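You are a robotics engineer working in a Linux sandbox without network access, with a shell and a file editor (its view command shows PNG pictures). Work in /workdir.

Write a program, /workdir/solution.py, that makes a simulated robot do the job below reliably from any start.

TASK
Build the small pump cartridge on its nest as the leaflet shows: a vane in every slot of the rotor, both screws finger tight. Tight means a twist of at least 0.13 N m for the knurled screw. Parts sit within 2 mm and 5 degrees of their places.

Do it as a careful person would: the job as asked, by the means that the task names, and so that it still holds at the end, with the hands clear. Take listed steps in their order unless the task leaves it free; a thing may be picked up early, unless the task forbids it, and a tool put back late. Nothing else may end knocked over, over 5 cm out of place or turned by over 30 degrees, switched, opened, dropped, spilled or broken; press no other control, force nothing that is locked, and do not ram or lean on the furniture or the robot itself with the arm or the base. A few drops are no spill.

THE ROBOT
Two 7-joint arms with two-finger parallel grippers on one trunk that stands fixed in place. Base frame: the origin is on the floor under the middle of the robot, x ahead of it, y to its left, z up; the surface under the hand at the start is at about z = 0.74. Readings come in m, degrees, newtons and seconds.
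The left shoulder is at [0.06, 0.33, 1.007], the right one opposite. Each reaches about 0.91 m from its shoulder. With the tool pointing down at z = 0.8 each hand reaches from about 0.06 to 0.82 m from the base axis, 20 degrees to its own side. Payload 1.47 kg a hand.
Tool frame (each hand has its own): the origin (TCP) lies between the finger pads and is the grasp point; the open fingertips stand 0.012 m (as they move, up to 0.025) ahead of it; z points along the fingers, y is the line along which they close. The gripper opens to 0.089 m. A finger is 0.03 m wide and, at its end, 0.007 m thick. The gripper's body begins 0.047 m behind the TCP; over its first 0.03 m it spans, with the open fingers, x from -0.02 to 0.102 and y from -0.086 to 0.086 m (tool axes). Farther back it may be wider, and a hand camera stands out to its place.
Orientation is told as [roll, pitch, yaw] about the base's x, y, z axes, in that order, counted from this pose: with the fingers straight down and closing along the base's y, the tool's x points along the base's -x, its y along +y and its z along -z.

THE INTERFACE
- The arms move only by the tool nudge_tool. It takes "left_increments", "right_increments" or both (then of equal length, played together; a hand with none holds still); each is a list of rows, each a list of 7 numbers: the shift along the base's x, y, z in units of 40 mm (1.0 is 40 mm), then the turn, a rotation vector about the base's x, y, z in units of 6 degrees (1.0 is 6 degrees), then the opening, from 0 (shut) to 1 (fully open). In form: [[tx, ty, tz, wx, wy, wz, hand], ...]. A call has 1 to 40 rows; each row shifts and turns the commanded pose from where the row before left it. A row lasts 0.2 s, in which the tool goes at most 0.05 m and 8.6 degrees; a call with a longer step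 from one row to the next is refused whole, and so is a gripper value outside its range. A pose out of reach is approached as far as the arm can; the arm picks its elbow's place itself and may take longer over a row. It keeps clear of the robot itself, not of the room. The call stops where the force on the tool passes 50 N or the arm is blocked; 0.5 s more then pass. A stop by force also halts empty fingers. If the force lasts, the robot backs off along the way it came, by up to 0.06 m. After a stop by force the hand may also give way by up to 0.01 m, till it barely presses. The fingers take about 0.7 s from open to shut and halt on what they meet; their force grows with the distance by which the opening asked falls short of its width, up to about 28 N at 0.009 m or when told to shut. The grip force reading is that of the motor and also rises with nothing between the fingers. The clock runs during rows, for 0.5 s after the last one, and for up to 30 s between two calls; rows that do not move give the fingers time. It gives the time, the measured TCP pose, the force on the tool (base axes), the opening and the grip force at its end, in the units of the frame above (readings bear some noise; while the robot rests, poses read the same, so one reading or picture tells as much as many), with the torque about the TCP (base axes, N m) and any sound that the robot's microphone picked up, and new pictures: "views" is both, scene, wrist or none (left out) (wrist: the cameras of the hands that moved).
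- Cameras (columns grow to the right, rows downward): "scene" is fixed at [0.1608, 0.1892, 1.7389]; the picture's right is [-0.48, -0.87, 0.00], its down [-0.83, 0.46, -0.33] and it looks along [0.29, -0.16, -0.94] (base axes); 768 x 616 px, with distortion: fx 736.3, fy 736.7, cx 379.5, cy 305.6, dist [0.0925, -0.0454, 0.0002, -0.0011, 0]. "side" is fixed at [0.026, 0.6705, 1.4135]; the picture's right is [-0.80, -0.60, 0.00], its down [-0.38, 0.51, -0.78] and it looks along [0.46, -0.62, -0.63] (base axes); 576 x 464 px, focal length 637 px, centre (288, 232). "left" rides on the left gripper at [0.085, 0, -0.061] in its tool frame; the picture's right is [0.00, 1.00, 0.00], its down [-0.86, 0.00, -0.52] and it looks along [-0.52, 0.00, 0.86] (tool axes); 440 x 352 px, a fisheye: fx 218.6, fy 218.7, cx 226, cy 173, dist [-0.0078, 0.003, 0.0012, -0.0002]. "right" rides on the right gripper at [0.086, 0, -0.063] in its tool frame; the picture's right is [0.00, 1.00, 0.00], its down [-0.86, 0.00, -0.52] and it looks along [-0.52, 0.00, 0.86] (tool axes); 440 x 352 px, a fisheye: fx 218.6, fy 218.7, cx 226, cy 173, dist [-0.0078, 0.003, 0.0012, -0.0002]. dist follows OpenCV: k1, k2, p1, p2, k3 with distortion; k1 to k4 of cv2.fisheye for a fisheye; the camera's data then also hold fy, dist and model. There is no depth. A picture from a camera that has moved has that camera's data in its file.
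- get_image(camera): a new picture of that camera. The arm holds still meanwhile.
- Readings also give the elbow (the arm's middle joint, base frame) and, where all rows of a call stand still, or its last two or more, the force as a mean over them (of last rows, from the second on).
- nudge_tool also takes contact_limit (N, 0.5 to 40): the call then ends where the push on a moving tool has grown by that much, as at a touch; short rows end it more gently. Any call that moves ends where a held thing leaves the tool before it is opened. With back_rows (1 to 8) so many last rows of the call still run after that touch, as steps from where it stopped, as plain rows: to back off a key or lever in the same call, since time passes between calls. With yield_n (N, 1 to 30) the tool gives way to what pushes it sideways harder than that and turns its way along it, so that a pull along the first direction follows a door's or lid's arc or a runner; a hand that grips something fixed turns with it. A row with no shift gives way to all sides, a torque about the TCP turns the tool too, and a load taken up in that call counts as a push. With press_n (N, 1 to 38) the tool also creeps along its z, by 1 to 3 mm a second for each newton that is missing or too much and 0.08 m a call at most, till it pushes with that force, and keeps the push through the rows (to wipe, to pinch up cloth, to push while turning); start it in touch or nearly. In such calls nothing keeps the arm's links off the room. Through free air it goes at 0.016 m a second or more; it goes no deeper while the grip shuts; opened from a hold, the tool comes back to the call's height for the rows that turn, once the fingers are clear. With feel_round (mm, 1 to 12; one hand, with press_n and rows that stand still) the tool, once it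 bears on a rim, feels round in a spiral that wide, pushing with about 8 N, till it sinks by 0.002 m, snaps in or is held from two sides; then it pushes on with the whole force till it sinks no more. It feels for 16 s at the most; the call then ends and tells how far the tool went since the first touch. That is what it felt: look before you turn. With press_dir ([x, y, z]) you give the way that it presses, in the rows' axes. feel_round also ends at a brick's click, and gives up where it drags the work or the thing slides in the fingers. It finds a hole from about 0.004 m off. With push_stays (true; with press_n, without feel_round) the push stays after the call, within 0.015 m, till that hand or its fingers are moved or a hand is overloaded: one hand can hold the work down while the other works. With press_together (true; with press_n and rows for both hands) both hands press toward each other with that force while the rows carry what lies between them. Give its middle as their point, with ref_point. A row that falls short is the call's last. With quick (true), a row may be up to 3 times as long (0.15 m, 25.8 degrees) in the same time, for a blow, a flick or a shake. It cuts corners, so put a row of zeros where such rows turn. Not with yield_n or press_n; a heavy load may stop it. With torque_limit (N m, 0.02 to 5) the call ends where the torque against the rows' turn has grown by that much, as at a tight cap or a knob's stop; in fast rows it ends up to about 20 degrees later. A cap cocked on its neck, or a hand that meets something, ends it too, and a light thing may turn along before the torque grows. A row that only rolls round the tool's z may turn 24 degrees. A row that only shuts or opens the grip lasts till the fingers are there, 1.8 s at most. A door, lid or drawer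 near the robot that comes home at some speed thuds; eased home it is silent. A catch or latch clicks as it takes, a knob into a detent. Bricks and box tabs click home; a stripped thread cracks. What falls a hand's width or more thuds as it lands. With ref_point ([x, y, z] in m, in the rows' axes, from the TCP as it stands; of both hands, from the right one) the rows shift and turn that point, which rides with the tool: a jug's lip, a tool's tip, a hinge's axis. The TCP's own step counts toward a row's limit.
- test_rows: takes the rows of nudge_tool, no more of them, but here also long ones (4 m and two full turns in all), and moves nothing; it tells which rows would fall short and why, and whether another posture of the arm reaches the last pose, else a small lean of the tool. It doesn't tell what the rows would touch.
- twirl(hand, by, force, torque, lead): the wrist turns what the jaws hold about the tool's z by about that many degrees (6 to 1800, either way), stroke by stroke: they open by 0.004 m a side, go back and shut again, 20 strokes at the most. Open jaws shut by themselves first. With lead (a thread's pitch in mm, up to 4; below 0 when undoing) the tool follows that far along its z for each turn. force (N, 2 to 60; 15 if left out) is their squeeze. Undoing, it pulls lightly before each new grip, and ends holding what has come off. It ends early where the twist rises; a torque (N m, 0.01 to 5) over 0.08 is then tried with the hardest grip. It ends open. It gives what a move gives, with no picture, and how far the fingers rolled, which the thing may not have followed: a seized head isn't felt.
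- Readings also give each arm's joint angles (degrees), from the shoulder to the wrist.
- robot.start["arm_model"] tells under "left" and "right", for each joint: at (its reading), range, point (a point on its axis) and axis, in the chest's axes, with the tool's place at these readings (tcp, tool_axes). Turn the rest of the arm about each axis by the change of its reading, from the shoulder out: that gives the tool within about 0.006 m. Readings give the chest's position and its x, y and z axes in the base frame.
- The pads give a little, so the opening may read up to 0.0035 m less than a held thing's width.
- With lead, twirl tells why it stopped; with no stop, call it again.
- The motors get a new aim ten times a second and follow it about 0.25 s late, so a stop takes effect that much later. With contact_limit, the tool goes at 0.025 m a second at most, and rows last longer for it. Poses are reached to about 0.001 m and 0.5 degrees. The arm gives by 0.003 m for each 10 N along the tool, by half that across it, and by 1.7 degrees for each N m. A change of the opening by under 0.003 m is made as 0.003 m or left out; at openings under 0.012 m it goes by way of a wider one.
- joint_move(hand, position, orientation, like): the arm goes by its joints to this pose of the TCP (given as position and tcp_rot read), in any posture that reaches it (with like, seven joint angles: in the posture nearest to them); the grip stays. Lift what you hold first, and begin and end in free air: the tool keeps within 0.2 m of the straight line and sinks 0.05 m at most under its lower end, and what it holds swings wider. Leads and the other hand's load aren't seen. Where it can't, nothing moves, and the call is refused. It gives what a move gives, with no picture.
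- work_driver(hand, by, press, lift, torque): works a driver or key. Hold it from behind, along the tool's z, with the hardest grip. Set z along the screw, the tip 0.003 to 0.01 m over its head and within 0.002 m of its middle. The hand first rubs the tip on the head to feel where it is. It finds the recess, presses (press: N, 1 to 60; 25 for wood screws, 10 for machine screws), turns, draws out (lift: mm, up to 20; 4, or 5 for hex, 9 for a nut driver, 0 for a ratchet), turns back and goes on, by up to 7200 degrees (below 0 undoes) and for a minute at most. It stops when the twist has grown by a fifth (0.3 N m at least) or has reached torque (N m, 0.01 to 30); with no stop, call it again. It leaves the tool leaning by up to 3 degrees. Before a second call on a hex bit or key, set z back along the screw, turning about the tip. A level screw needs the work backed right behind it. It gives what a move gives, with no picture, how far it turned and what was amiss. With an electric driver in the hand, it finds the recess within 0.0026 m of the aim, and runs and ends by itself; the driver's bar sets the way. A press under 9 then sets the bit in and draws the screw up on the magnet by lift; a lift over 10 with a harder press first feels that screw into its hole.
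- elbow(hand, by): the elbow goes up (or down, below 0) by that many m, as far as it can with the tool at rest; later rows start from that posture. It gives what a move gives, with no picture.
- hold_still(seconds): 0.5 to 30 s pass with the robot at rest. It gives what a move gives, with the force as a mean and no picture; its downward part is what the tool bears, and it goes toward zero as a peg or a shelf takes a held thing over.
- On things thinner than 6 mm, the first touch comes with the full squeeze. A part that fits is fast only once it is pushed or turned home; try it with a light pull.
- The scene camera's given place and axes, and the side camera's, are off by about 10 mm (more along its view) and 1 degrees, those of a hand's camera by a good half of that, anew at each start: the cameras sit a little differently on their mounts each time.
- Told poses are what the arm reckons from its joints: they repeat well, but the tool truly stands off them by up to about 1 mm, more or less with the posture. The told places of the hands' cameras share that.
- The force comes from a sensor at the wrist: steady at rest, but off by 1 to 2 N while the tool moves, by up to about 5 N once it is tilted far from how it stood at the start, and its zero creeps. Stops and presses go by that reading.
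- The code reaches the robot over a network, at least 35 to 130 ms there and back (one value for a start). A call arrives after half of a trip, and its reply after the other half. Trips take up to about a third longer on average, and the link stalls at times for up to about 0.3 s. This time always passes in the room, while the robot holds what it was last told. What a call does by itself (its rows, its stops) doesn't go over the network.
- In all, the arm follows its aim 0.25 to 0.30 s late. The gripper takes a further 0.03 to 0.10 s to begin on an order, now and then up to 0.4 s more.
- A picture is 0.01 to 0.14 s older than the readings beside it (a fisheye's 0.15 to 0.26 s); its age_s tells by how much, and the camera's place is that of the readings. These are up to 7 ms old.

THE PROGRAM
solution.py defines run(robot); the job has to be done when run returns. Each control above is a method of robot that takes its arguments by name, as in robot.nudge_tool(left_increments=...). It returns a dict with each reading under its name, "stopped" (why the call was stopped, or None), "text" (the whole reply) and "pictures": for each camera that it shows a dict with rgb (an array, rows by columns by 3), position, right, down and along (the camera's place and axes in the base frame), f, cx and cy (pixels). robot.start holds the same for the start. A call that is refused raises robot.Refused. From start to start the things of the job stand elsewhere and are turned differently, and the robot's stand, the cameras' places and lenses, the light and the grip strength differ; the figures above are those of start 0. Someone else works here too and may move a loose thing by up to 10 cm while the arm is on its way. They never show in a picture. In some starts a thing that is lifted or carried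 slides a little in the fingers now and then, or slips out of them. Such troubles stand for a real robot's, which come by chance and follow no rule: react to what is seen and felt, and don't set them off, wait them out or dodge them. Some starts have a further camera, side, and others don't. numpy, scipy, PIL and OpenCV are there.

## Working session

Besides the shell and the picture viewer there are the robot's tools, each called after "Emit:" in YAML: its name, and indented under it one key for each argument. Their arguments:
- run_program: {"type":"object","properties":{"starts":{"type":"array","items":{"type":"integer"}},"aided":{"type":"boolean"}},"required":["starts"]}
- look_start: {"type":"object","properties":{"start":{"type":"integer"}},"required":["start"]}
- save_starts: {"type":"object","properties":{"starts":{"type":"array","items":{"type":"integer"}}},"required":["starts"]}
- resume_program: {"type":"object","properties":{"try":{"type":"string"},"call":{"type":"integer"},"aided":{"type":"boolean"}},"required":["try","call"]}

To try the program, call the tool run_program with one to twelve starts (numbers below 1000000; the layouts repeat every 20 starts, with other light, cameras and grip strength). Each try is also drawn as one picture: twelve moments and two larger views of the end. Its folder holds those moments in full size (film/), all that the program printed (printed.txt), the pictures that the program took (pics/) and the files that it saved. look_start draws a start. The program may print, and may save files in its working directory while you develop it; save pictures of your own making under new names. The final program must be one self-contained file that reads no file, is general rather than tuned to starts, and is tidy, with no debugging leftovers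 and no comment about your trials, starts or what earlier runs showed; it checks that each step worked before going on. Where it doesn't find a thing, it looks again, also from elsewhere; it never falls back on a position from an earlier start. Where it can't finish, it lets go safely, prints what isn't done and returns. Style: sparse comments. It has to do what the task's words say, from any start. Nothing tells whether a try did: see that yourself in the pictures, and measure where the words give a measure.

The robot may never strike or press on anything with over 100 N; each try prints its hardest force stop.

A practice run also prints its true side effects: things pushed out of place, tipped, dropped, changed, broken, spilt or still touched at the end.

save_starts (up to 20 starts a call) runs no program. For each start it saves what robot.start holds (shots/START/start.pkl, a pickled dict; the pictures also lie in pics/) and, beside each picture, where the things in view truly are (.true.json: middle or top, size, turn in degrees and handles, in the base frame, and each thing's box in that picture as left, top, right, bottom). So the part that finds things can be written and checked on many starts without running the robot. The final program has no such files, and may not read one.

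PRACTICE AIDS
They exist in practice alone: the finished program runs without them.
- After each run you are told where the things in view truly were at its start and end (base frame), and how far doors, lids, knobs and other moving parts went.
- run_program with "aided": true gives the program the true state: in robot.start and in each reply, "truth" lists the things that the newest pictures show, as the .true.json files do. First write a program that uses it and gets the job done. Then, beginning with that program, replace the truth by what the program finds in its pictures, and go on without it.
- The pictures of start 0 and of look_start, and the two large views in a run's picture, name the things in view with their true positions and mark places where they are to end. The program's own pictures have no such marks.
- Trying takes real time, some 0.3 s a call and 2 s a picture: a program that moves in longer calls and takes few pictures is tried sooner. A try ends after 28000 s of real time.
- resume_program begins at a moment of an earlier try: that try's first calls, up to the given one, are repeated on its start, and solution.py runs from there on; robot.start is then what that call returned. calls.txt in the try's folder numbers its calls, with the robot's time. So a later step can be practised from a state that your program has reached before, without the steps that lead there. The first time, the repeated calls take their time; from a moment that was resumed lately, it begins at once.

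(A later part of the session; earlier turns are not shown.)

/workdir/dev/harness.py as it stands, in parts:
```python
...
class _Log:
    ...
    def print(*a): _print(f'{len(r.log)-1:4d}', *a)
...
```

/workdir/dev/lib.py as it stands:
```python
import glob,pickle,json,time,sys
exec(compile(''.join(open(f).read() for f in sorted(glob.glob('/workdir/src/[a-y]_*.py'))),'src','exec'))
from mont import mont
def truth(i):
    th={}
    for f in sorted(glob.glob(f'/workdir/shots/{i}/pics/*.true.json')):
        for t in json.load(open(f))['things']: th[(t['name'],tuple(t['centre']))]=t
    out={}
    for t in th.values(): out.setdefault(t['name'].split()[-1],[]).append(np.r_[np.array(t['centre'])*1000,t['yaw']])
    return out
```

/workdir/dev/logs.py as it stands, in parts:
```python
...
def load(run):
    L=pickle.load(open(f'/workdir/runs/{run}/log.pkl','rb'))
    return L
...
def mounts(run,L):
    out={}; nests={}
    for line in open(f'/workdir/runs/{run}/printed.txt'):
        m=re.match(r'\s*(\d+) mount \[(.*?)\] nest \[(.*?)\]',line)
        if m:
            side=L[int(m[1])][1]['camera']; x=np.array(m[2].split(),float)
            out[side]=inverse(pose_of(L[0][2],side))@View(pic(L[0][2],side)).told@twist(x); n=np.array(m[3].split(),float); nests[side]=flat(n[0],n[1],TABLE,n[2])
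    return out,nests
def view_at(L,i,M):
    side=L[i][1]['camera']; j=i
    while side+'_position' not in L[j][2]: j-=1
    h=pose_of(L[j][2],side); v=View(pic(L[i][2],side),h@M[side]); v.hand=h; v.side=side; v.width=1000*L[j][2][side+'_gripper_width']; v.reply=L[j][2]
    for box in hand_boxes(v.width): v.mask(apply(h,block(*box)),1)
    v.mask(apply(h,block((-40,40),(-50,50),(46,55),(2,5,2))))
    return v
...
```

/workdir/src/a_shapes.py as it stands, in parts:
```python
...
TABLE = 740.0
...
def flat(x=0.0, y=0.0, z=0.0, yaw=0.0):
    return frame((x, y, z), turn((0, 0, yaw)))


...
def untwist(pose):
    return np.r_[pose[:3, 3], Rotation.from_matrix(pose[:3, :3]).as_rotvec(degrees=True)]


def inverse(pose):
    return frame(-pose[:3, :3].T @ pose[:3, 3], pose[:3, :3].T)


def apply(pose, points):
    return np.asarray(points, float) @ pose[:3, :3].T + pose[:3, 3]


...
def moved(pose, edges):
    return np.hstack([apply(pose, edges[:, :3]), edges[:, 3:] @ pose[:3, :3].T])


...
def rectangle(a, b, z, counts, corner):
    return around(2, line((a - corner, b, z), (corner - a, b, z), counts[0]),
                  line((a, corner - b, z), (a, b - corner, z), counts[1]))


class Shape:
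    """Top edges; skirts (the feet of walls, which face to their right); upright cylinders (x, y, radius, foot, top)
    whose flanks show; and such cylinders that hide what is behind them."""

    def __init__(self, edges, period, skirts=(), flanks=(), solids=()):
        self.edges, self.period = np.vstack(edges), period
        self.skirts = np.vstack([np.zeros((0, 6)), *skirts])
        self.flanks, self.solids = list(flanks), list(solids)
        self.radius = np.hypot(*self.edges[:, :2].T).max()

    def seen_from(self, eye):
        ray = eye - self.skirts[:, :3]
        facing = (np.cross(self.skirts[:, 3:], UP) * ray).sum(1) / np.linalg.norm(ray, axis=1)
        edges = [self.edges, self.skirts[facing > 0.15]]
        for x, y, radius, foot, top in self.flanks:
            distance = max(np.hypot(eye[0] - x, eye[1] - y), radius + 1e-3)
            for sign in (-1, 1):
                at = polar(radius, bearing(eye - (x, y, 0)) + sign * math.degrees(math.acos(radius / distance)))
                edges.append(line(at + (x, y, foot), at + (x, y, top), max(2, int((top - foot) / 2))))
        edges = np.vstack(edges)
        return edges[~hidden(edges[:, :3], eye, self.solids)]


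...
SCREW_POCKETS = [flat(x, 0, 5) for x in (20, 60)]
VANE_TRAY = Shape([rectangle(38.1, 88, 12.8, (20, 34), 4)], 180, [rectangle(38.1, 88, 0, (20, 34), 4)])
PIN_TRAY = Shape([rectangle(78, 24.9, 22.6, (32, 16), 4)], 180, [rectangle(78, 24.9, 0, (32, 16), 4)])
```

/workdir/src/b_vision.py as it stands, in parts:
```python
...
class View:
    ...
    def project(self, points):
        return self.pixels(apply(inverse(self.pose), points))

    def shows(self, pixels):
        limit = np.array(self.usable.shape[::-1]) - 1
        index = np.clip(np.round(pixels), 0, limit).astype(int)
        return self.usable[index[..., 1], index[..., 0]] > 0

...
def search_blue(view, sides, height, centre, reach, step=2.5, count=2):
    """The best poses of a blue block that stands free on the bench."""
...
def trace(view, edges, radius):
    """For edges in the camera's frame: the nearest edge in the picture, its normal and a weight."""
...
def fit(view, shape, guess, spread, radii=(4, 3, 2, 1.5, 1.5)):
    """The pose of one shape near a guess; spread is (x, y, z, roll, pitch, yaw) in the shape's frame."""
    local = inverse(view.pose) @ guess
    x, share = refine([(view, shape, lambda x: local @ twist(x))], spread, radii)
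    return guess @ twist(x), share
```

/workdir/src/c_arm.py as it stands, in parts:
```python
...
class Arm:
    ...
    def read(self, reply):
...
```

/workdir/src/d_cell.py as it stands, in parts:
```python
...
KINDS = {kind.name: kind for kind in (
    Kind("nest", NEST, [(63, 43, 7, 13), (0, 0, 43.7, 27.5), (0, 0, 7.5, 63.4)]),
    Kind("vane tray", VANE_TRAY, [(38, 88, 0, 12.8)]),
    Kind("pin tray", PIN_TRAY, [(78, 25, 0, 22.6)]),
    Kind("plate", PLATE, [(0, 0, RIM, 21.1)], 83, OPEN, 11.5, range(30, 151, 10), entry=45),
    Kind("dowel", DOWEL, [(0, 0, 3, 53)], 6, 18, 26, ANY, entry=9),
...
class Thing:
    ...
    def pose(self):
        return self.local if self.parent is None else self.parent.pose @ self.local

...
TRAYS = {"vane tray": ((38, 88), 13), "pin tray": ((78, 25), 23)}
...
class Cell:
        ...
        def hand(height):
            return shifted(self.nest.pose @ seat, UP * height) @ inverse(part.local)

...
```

View /workdir/v/a.png

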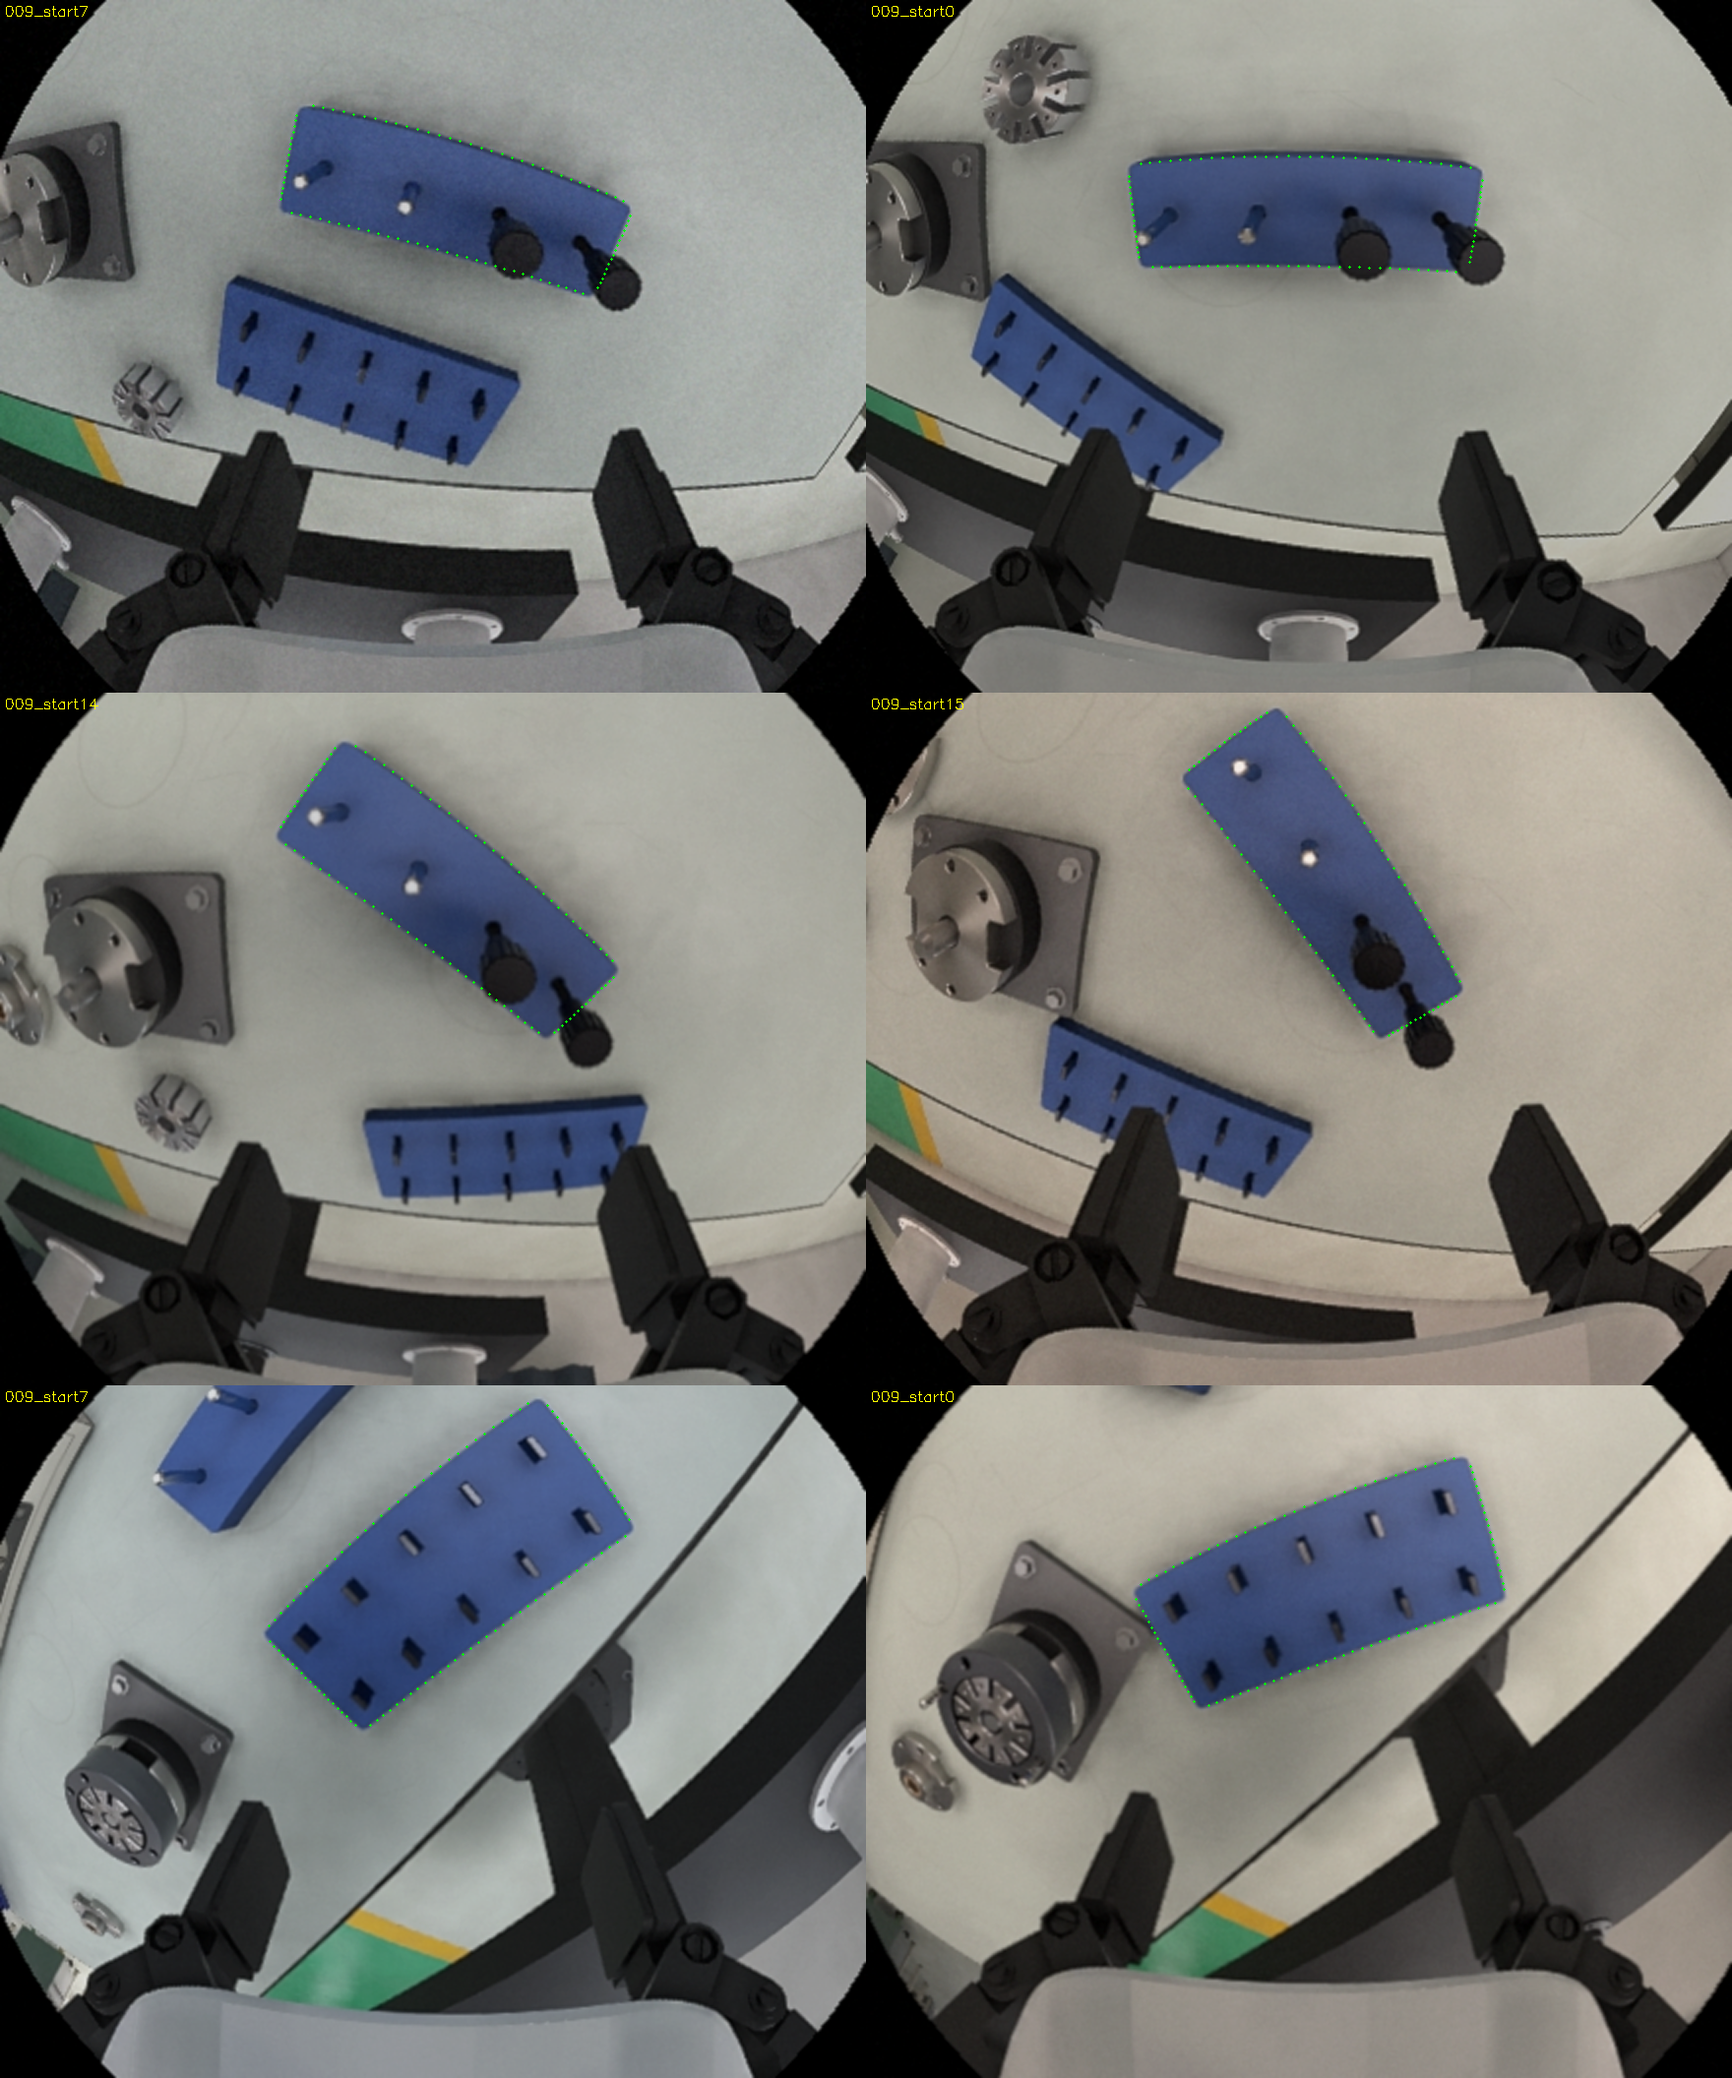

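View /workdir/start0/pics/000_scene.png

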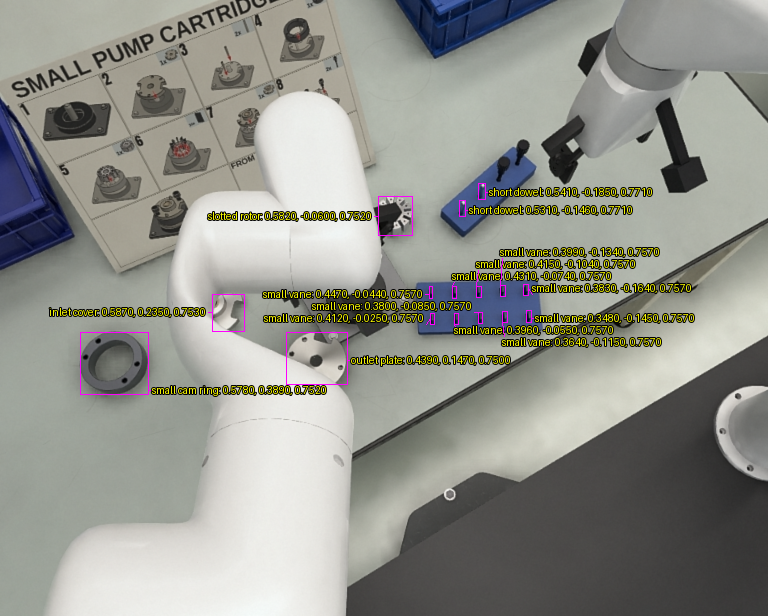

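```bash
cd /workdir/dev; cat > a3.py <<'E'
from logs import *
L=load('009_start7'); M,N=mounts('009_start7',L)
P={'pin tray':flat(563.7,-266,TABLE,80.35),'vane tray':flat(448.6,-221.3,TABLE,165.17)}
for i in range(50,200):
    if L[i][0]!='get_image': continue
    v=view_at(L,i,M); out=[]
    for n,p in P.items():
        q,s=fit(v,KINDS[n].shape,p,(3,3,3,.02,.02,3),(5,4,3,2,1.5,1.5))
        if s>0.55: out.append((n,untwist(q)[[0,1,2,5]].round(1).tolist(),round(s,2)))
    if out: print(i,v.side,v.hand[:3,3],out)
print(L[53][1], L[53][2]['time'], L[52][2].get('time'),L[50][2].get('time'))
E
python3 a3.py | cut -c1-300; cat > a4.py <<'E'
from logs import *
# pin tray size in all the scene pictures
for s in range(20):
    st=pickle.load(open(f'/workdir/shots/{s}/start.pkl','rb')); t=truth(s); d=t.get('dowel',[]); vs=t.get('vane',[])
    print(s,[x[:3].round().tolist() for x in d], round(np.linalg.norm(d[0][:2]-d[1][:2]),1) if len(d)==2 else None, len(vs), vs[0][2] if vs else None)
E
python3 a4.py
```

```text
54 right [ 513.2 -267.4  880. ] [('pin tray', [563.9, -267.2, 743.5, 80.4], 0.82), ('vane tray', [447.5, -222.5, 738.1, 164.8], 0.92)]
56 right [ 480.9 -174.   847.2] [('pin tray', [563.3, -264.6, 739.5, 80.2], 0.97), ('vane tray', [449.1, -222.5, 738.4, 165.0], 0.99)]
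58 right [ 422.2 -242.   881.2] [('pin tray', [562.6, -265.2, 739.1, 80.4], 0.86), ('vane tray', [449.0, -222.7, 739.2, 165.0], 0.99)]
60 right [ 477.1 -172.   847.8] [('pin tray', [563.5, -265.1, 739.5, 80.3], 0.96), ('vane tray', [449.4, -222.8, 738.4, 165.1], 0.98)]
62 right [ 417.9 -240.3  880.6] [('pin tray', [562.3, -265.4, 739.0, 80.5], 0.87), ('vane tray', [448.6, -223.0, 738.9, 164.9], 1.0)]
64 right [ 479.4 -162.   847.9] [('pin tray', [562.0, -264.7, 739.4, 80.4], 0.96), ('vane tray', [447.6, -222.3, 739.0, 164.9], 0.93)]
66 right [ 420.6 -231.9  880.5] [('pin tray', [562.3, -265.5, 739.0, 80.4], 0.88), ('vane tray', [448.5, -222.8, 739.2, 164.9], 1.0)]
68 right [ 480.  -161.6  847.9] [('pin tray', [563.2, -263.5, 740.2, 80.2], 0.86), ('vane tray', [449.5, -222.5, 738.4, 165.1], 0.97)]
70 right [ 420.9 -231.9  880.8] [('pin tray', [562.6, -265.4, 738.8, 80.5], 0.9), ('vane tray', [448.8, -222.9, 739.2, 165.0], 1.0)]
75 right [ 479.9 -161.3  795.6] [('pin tray', [563.9, -266.4, 738.6, 80.6], 1.0), ('vane tray', [449.3, -222.7, 738.4, 165.1], 0.95)]
78 right [ 469.9 -201.4  847.2] [('pin tray', [563.3, -264.9, 738.3, 80.2], 0.96), ('vane tray', [448.6, -222.3, 738.9, 165.0], 1.0)]
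80 right [ 422.2 -232.3  880.9] [('pin tray', [562.5, -265.4, 739.3, 80.4], 0.87), ('vane tray', [448.9, -222.8, 739.3, 164.9], 1.0)]
82 right [ 470.1 -201.7  847.9] [('pin tray', [563.0, -266.0, 739.1, 80.5], 0.96), ('vane tray', [448.1, -223.2, 738.8, 165.0], 0.96)]
88 right [ 467.  -200.5  796.5] [('pin tray', [563.5, -266.2, 738.9, 80.6], 0.91), ('vane tray', [448.9, -220.2, 738.6, 165.0], 0.82)]
99 left [550.   -0.3 856. ] [('pin tray', [562.9, -265.7, 739.3, 80.4], 1.0), ('vane tray', [447.5, -223.3, 738.5, 165.2], 0.98)]
110 left [550.9  -0.7 799.4] [('vane tray', [447.5, -223.6, 738.6, 165.3], 0.95)]
113 left [550.9  -0.9 845.3] [('pin tray', [563.8, -265.5, 739.6, 80.4], 1.0), ('vane tray', [447.5, -223.4, 738.4, 165.2], 0.98)]
115 left [405.3 -57.2 810.8] [('pin tray', [565.2, -266.7, 738.9, 81.0], 1.0), ('vane tray', [449.5, -222.5, 739.7, 165.5], 0.78)]
121 left [406.1 -59.5 784.3] [('vane tray', [449.3, -223.0, 739.4, 165.4], 0.82)]
123 left [549.8   0.9 851.2] [('vane tray', [448.3, -222.4, 741.5, 165.0], 0.63)]
132 left [550.2   2.  866.7] [('pin tray', [563.7, -266.3, 740.4, 80.3], 1.0), ('vane tray', [449.6, -223.0, 740.5, 165.4], 0.93)]
134 left [ 419.  -180.5  880.5] [('pin tray', [563.5, -263.3, 738.5, 80.5], 1.0), ('vane tray', [448.6, -221.3, 739.3, 165.2], 1.0)]
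136 left [ 419.  -180.5  880.6] [('pin tray', [563.5, -263.4, 738.5, 80.5], 1.0), ('vane tray', [448.6, -221.3, 739.4, 165.1], 1.0)]
139 left [ 418.4 -180.4  910.6] [('pin tray', [563.4, -263.4, 738.4, 80.5], 1.0), ('vane tray', [448.6, -221.3, 739.1, 165.1], 1.0)]
142 left [ 418.4 -180.8  940.7] [('pin tray', [563.1, -263.5, 738.3, 80.5], 1.0), ('vane tray', [448.4, -221.3, 738.9, 165.2], 1.0)]
145 left [ 418.1 -180.5  970.7] [('pin tray', [563.1, -263.3, 738.6, 80.4], 1.0), ('vane tray', [448.5, -221.0, 739.1, 165.2], 1.0)]
148 left [ 418.3 -181.  1001.1] [('pin tray', [562.8, -263.3, 738.9, 80.4], 1.0), ('vane tray', [448.4, -220.9, 739.0, 165.2], 1.0)]
151 left [ 428.9 -145.8  819.5] [('pin tray', [563.7, -263.3, 740.0, 80.5], 0.93), ('vane tray', [449.2, -221.9, 740.0, 165.2], 1.0)]
156 left [ 429.8 -146.1  803.3] [('pin tray', [563.5, -263.3, 740.2, 80.6], 1.0), ('vane tray', [449.0, -222.0, 739.7, 165.3], 1.0)]
158 left [511.8   9.8 855.2] [('pin tray', [561.5, -264.1, 741.2, 80.6], 0.73), ('vane tray', [449.9, -222.1, 741.8, 165.2], 0.99)]
164 left [512.4   9.5 832.4] [('pin tray', [561.1, -265.9, 738.6, 80.7], 0.81), ('vane tray', [449.9, -221.9, 741.5, 165.1], 1.0)]
167 left [512.8   9.7 869.9] [('pin tray', [562.1, -262.6, 743.8, 80.6], 0.96), ('vane tray', [450.0, -222.3, 741.8, 165.2], 0.99)]
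169 left [ 421.4 -179.8  818.8] [('pin tray', [563.6, -264.5, 739.4, 80.6], 0.97), ('vane tray', [448.9, -222.2, 739.6, 165.2], 1.0)]
174 left [ 420.8 -180.   802.9] [('pin tray', [563.3, -263.9, 739.3, 80.6], 0.98), ('vane tray', [448.4, -222.1, 739.6, 165.3], 1.0)]
176 left [553.5   1.7 854. ] [('pin tray', [563.7, -265.6, 740.2, 80.6], 1.0)]
184 left [553.1   1.5 831.5] [('pin tray', [563.3, -266.2, 740.3, 80.4], 1.0), ('vane tray', [450.5, -221.8, 739.4, 166.3], 1.0)]
187 left [552.7   1.8 868.4] [('pin tray', [563.4, -266.0, 740.7, 80.5], 1.0)]
189 left [ 412.5 -212.3  819.9] [('pin tray', [564.1, -264.6, 739.2, 80.6], 0.97), ('vane tray', [449.2, -222.7, 739.5, 165.2], 1.0)]
194 left [ 412.4 -213.7  803.5] [('pin tray', [563.4, -264.3, 739.2, 80.6], 1.0), ('vane tray', [448.4, -222.4, 739.5, 165.3], 1.0)]
196 left [512.7 -13.9 854.1] [('pin tray', [561.9, -262.5, 743.5, 80.8], 0.8), ('vane tray', [449.8, -222.2, 741.7, 165.2], 0.76)]
{'right_increments': [[0.0, 0.0, 0.0, -6.73810536885455e-11, 2.2460267453529457e-11, 8.340240387438594e-15, 0.9988738738738739], [0.27409856279868805, 0.36581447357625907, -0.1251041666666623, -0.00043493257753283255, 8.408672126862089e-05, 0.0534448048324325, 1.0], [0.5481971255973761, 0.7316289471
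0 [[531.0, -146.0, 771.0], [541.0, -185.0, 771.0]] 40.3 10 757.0
1 [[601.0, -104.0, 771.0], [584.0, -140.0, 771.0]] 39.8 10 757.0
2 [[612.0, -65.0, 771.0], [613.0, -105.0, 771.0]] 40.0 10 757.0
3 [[544.0, -96.0, 771.0], [551.0, -136.0, 771.0]] 40.6 10 757.0
4 [[711.0, 1.0, 771.0], [702.0, -38.0, 771.0]] 40.0 10 757.0
5 [[683.0, -57.0, 771.0], [702.0, -93.0, 771.0]] 40.7 10 757.0
6 [[650.0, -129.0, 771.0], [661.0, -168.0, 771.0]] 40.5 10 757.0
7 [[573.0, -206.0, 771.0], [566.0, -245.0, 771.0]] 39.6 10 757.0
8 [[661.0, -143.0, 771.0], [680.0, -178.0, 771.0]] 39.8 10 757.0
9 [[509.0, -68.0, 771.0], [521.0, -106.0, 771.0]] 39.8 10 757.0
10 [[649.0, -32.0, 771.0], [668.0, -67.0, 771.0]] 39.8 10 757.0
11 [[607.0, -109.0, 771.0], [608.0, -149.0, 771.0]] 40.0 10 757.0
12 [[515.0, -148.0, 771.0], [516.0, -188.0, 771.0]] 40.0 10 757.0
13 [[547.0, -155.0, 771.0], [562.0, -192.0, 771.0]] 39.9 10 757.0
14 [[734.0, -183.0, 771.0], [714.0, -218.0, 771.0]] 40.3 10 757.0
15 [[756.0, -36.0, 771.0], [733.0, -69.0, 771.0]] 40.2 10 757.0
16 [[653.0, -105.0, 771.0], [659.0, -144.0, 771.0]] 39.5 10 757.0
17 [[593.0, -91.0, 771.0], [585.0, -130.0, 771.0]] 39.8 10 757.0
18 [[646.0, -26.0, 771.0], [654.0, -65.0, 771.0]] 39.8 10 757.0
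19 [[595.0, 1.0, 771.0], [583.0, -37.0, 771.0]] 39.8 10 757.0
```

```bash
cd /workdir; cp -r src src_009; python3 - <<'E'
import re
p='src/a_shapes.py'; s=open(p).read()
s=s.replace('''    """Top edges; skirts (the feet of walls, which face to their right); upright cylinders (x, y, radius, foot, top)
    whose flanks show; and such cylinders that hide what is behind them."""

    def __init__(self, edges, period, skirts=(), flanks=(), solids=()):
        self.edges, self.period = np.vstack(edges), period
''','''    """Top edges; skirts (the feet of walls, which face to their right); upright cylinders (x, y, radius, foot, top)
    whose flanks show; and such cylinders that hide what is behind them. Of a plain block only the outline counts."""

    def __init__(self, edges, period, skirts=(), flanks=(), solids=(), plain=False):
        self.edges, self.period, self.plain = np.vstack(edges), period, plain
''')
s=s.replace('''        edges = [self.edges, self.skirts[facing > 0.15]]
''','''        edges = [self.edges[facing < 0], self.skirts[facing > 0]] if self.plain else [self.edges, self.skirts[facing > 0.15]]
''')
s=s.replace("[rectangle(38.1, 88, 0, (20, 34), 4)])","[rectangle(38.1, 88, 0, (20, 34), 4)], plain=True)").replace("[rectangle(78, 24.9, 0, (32, 16), 4)])","[rectangle(78, 24.9, 0, (32, 16), 4)], plain=True)")
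open(p,'w').write(s)
E
cd dev; cat > a5.py <<'E'
from logs import *
# tray dimensions from many views: scale x, scale y, top height, foot height
for run in ('009_start7','009_start15','009_start14','009_start0'):
    L=load(run); M,N=mounts(run,L)
    for name,(a,b,h),cnt in (('pin tray',(78,24.9,22.6),(32,16)),('vane tray',(38.1,88,12.8),(20,34))):
        t=[x for x in L[3][2]['truth'] if ('dowel' if name=='pin tray' else 'vane') in x['name']]; c=np.mean([x['centre'][:2] for x in t],0)*1000
        for side in('left','right'):
            views=[view_at(L,i,M) for i in range(33,min(len(L),420)) if L[i][0]=='get_image' and L[i][1]['camera']==side]
            views=[v for v in views if np.hypot(*(v.hand[:2,3]-c))<130][:14]
            if len(views)<3: continue
            g=max((search_blue(v,*TRAYS[name],c,70)[0] for v in views),key=lambda f:f[0])[1]
            g=max((fit(v,KINDS[name].shape,g,(3,3,.05,.02,.02,3)) for v in views),key=lambda f:f[1])[0]
            sh=KINDS[name].shape; views=[v for v in views if fit(v,sh,g,(3,3,.05,.02,.02,3))[1]>0.7]
            best=None
            R=[]
            for v in views:
                e=sh.seen_from(apply(inverse(g),v.pose[:3,3])); e=e[v.shows(v.project(apply(g,e[:,:3])))]
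                tg,nm,w=trace(v,moved(inverse(v.pose)@g,e),3); R.append((v,e,tg,nm,w))
            def res(x):
                out=[]
                for k,(v,e,tg,nm,w) in enumerate(R):
                    p=e[:,:3].copy(); sx=np.abs(np.abs(p[:,0])-a)<1e-3; sy=np.abs(np.abs(p[:,1])-b)<1e-3
                    p[:,0]+=sx*np.sign(p[:,0])*x[3]; p[:,1]+=sy*np.sign(p[:,1])*x[4]; p[:,2]+=np.where(p[:,2]>1,x[5],x[6])
                    out.append(w*((v.project(apply(g@flat(x[0]+x[7+2*k],x[1]+x[8+2*k],0,x[2]),p))-tg)*nm).sum(1))
                return np.concatenate(out+[x[7:]/0.1])
            x=least_squares(res,np.zeros(7+2*len(R)),loss='soft_l1',f_scale=0.4).x
            print(run,name,side,len(R),np.r_[a+x[3],b+x[4],h+x[5],x[6]],np.std(res(x)).round(2),untwist(g@flat(x[0],x[1],0,x[2]))[[0,1,5]],c)
E
python3 a5.py
```

```text
009_start7 pin tray right 10 [77.66 24.83 22.37  0.68] 0.44 [ 562.68 -265.14   80.38] [ 569.5 -225.5]
009_start7 vane tray left 14 [37.8  87.49 13.44  1.26] 0.59 [ 448.74 -221.65  165.23] [ 448.5 -222.2]
009_start7 vane tray right 8 [37.81 87.7  12.39  1.14] 0.21 [ 448.4  -222.53  164.97] [ 448.5 -222.2]
009_start15 pin tray right 5 [78.4  25.16 21.36  1.42] 0.32 [721.12 -85.92  55.7 ] [744.5 -52.5]
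009_start15 vane tray left 10 [37.87 87.91 12.6   0.8 ] 0.36 [547.38 -38.8  172.83] [547.5 -39.7]
009_start14 pin tray right 5 [77.08 24.63 24.05 -6.58] 0.63 [ 702.76 -235.62   59.94] [ 724.  -200.5]
009_start14 vane tray right 12 [37.95 87.98 12.56  1.38] 0.33 [ 545.24 -296.62   12.42] [ 545.5 -295.8]
009_start0 pin tray right 5 [77.87 24.97 22.45  1.  ] 0.43 [ 544.68 -204.41  103.84] [ 536.  -165.5]
009_start0 vane tray left 13 [37.65 87.68 13.14  0.79] 0.44 [397.37 -93.57 151.77] [397.5 -94.5]
```

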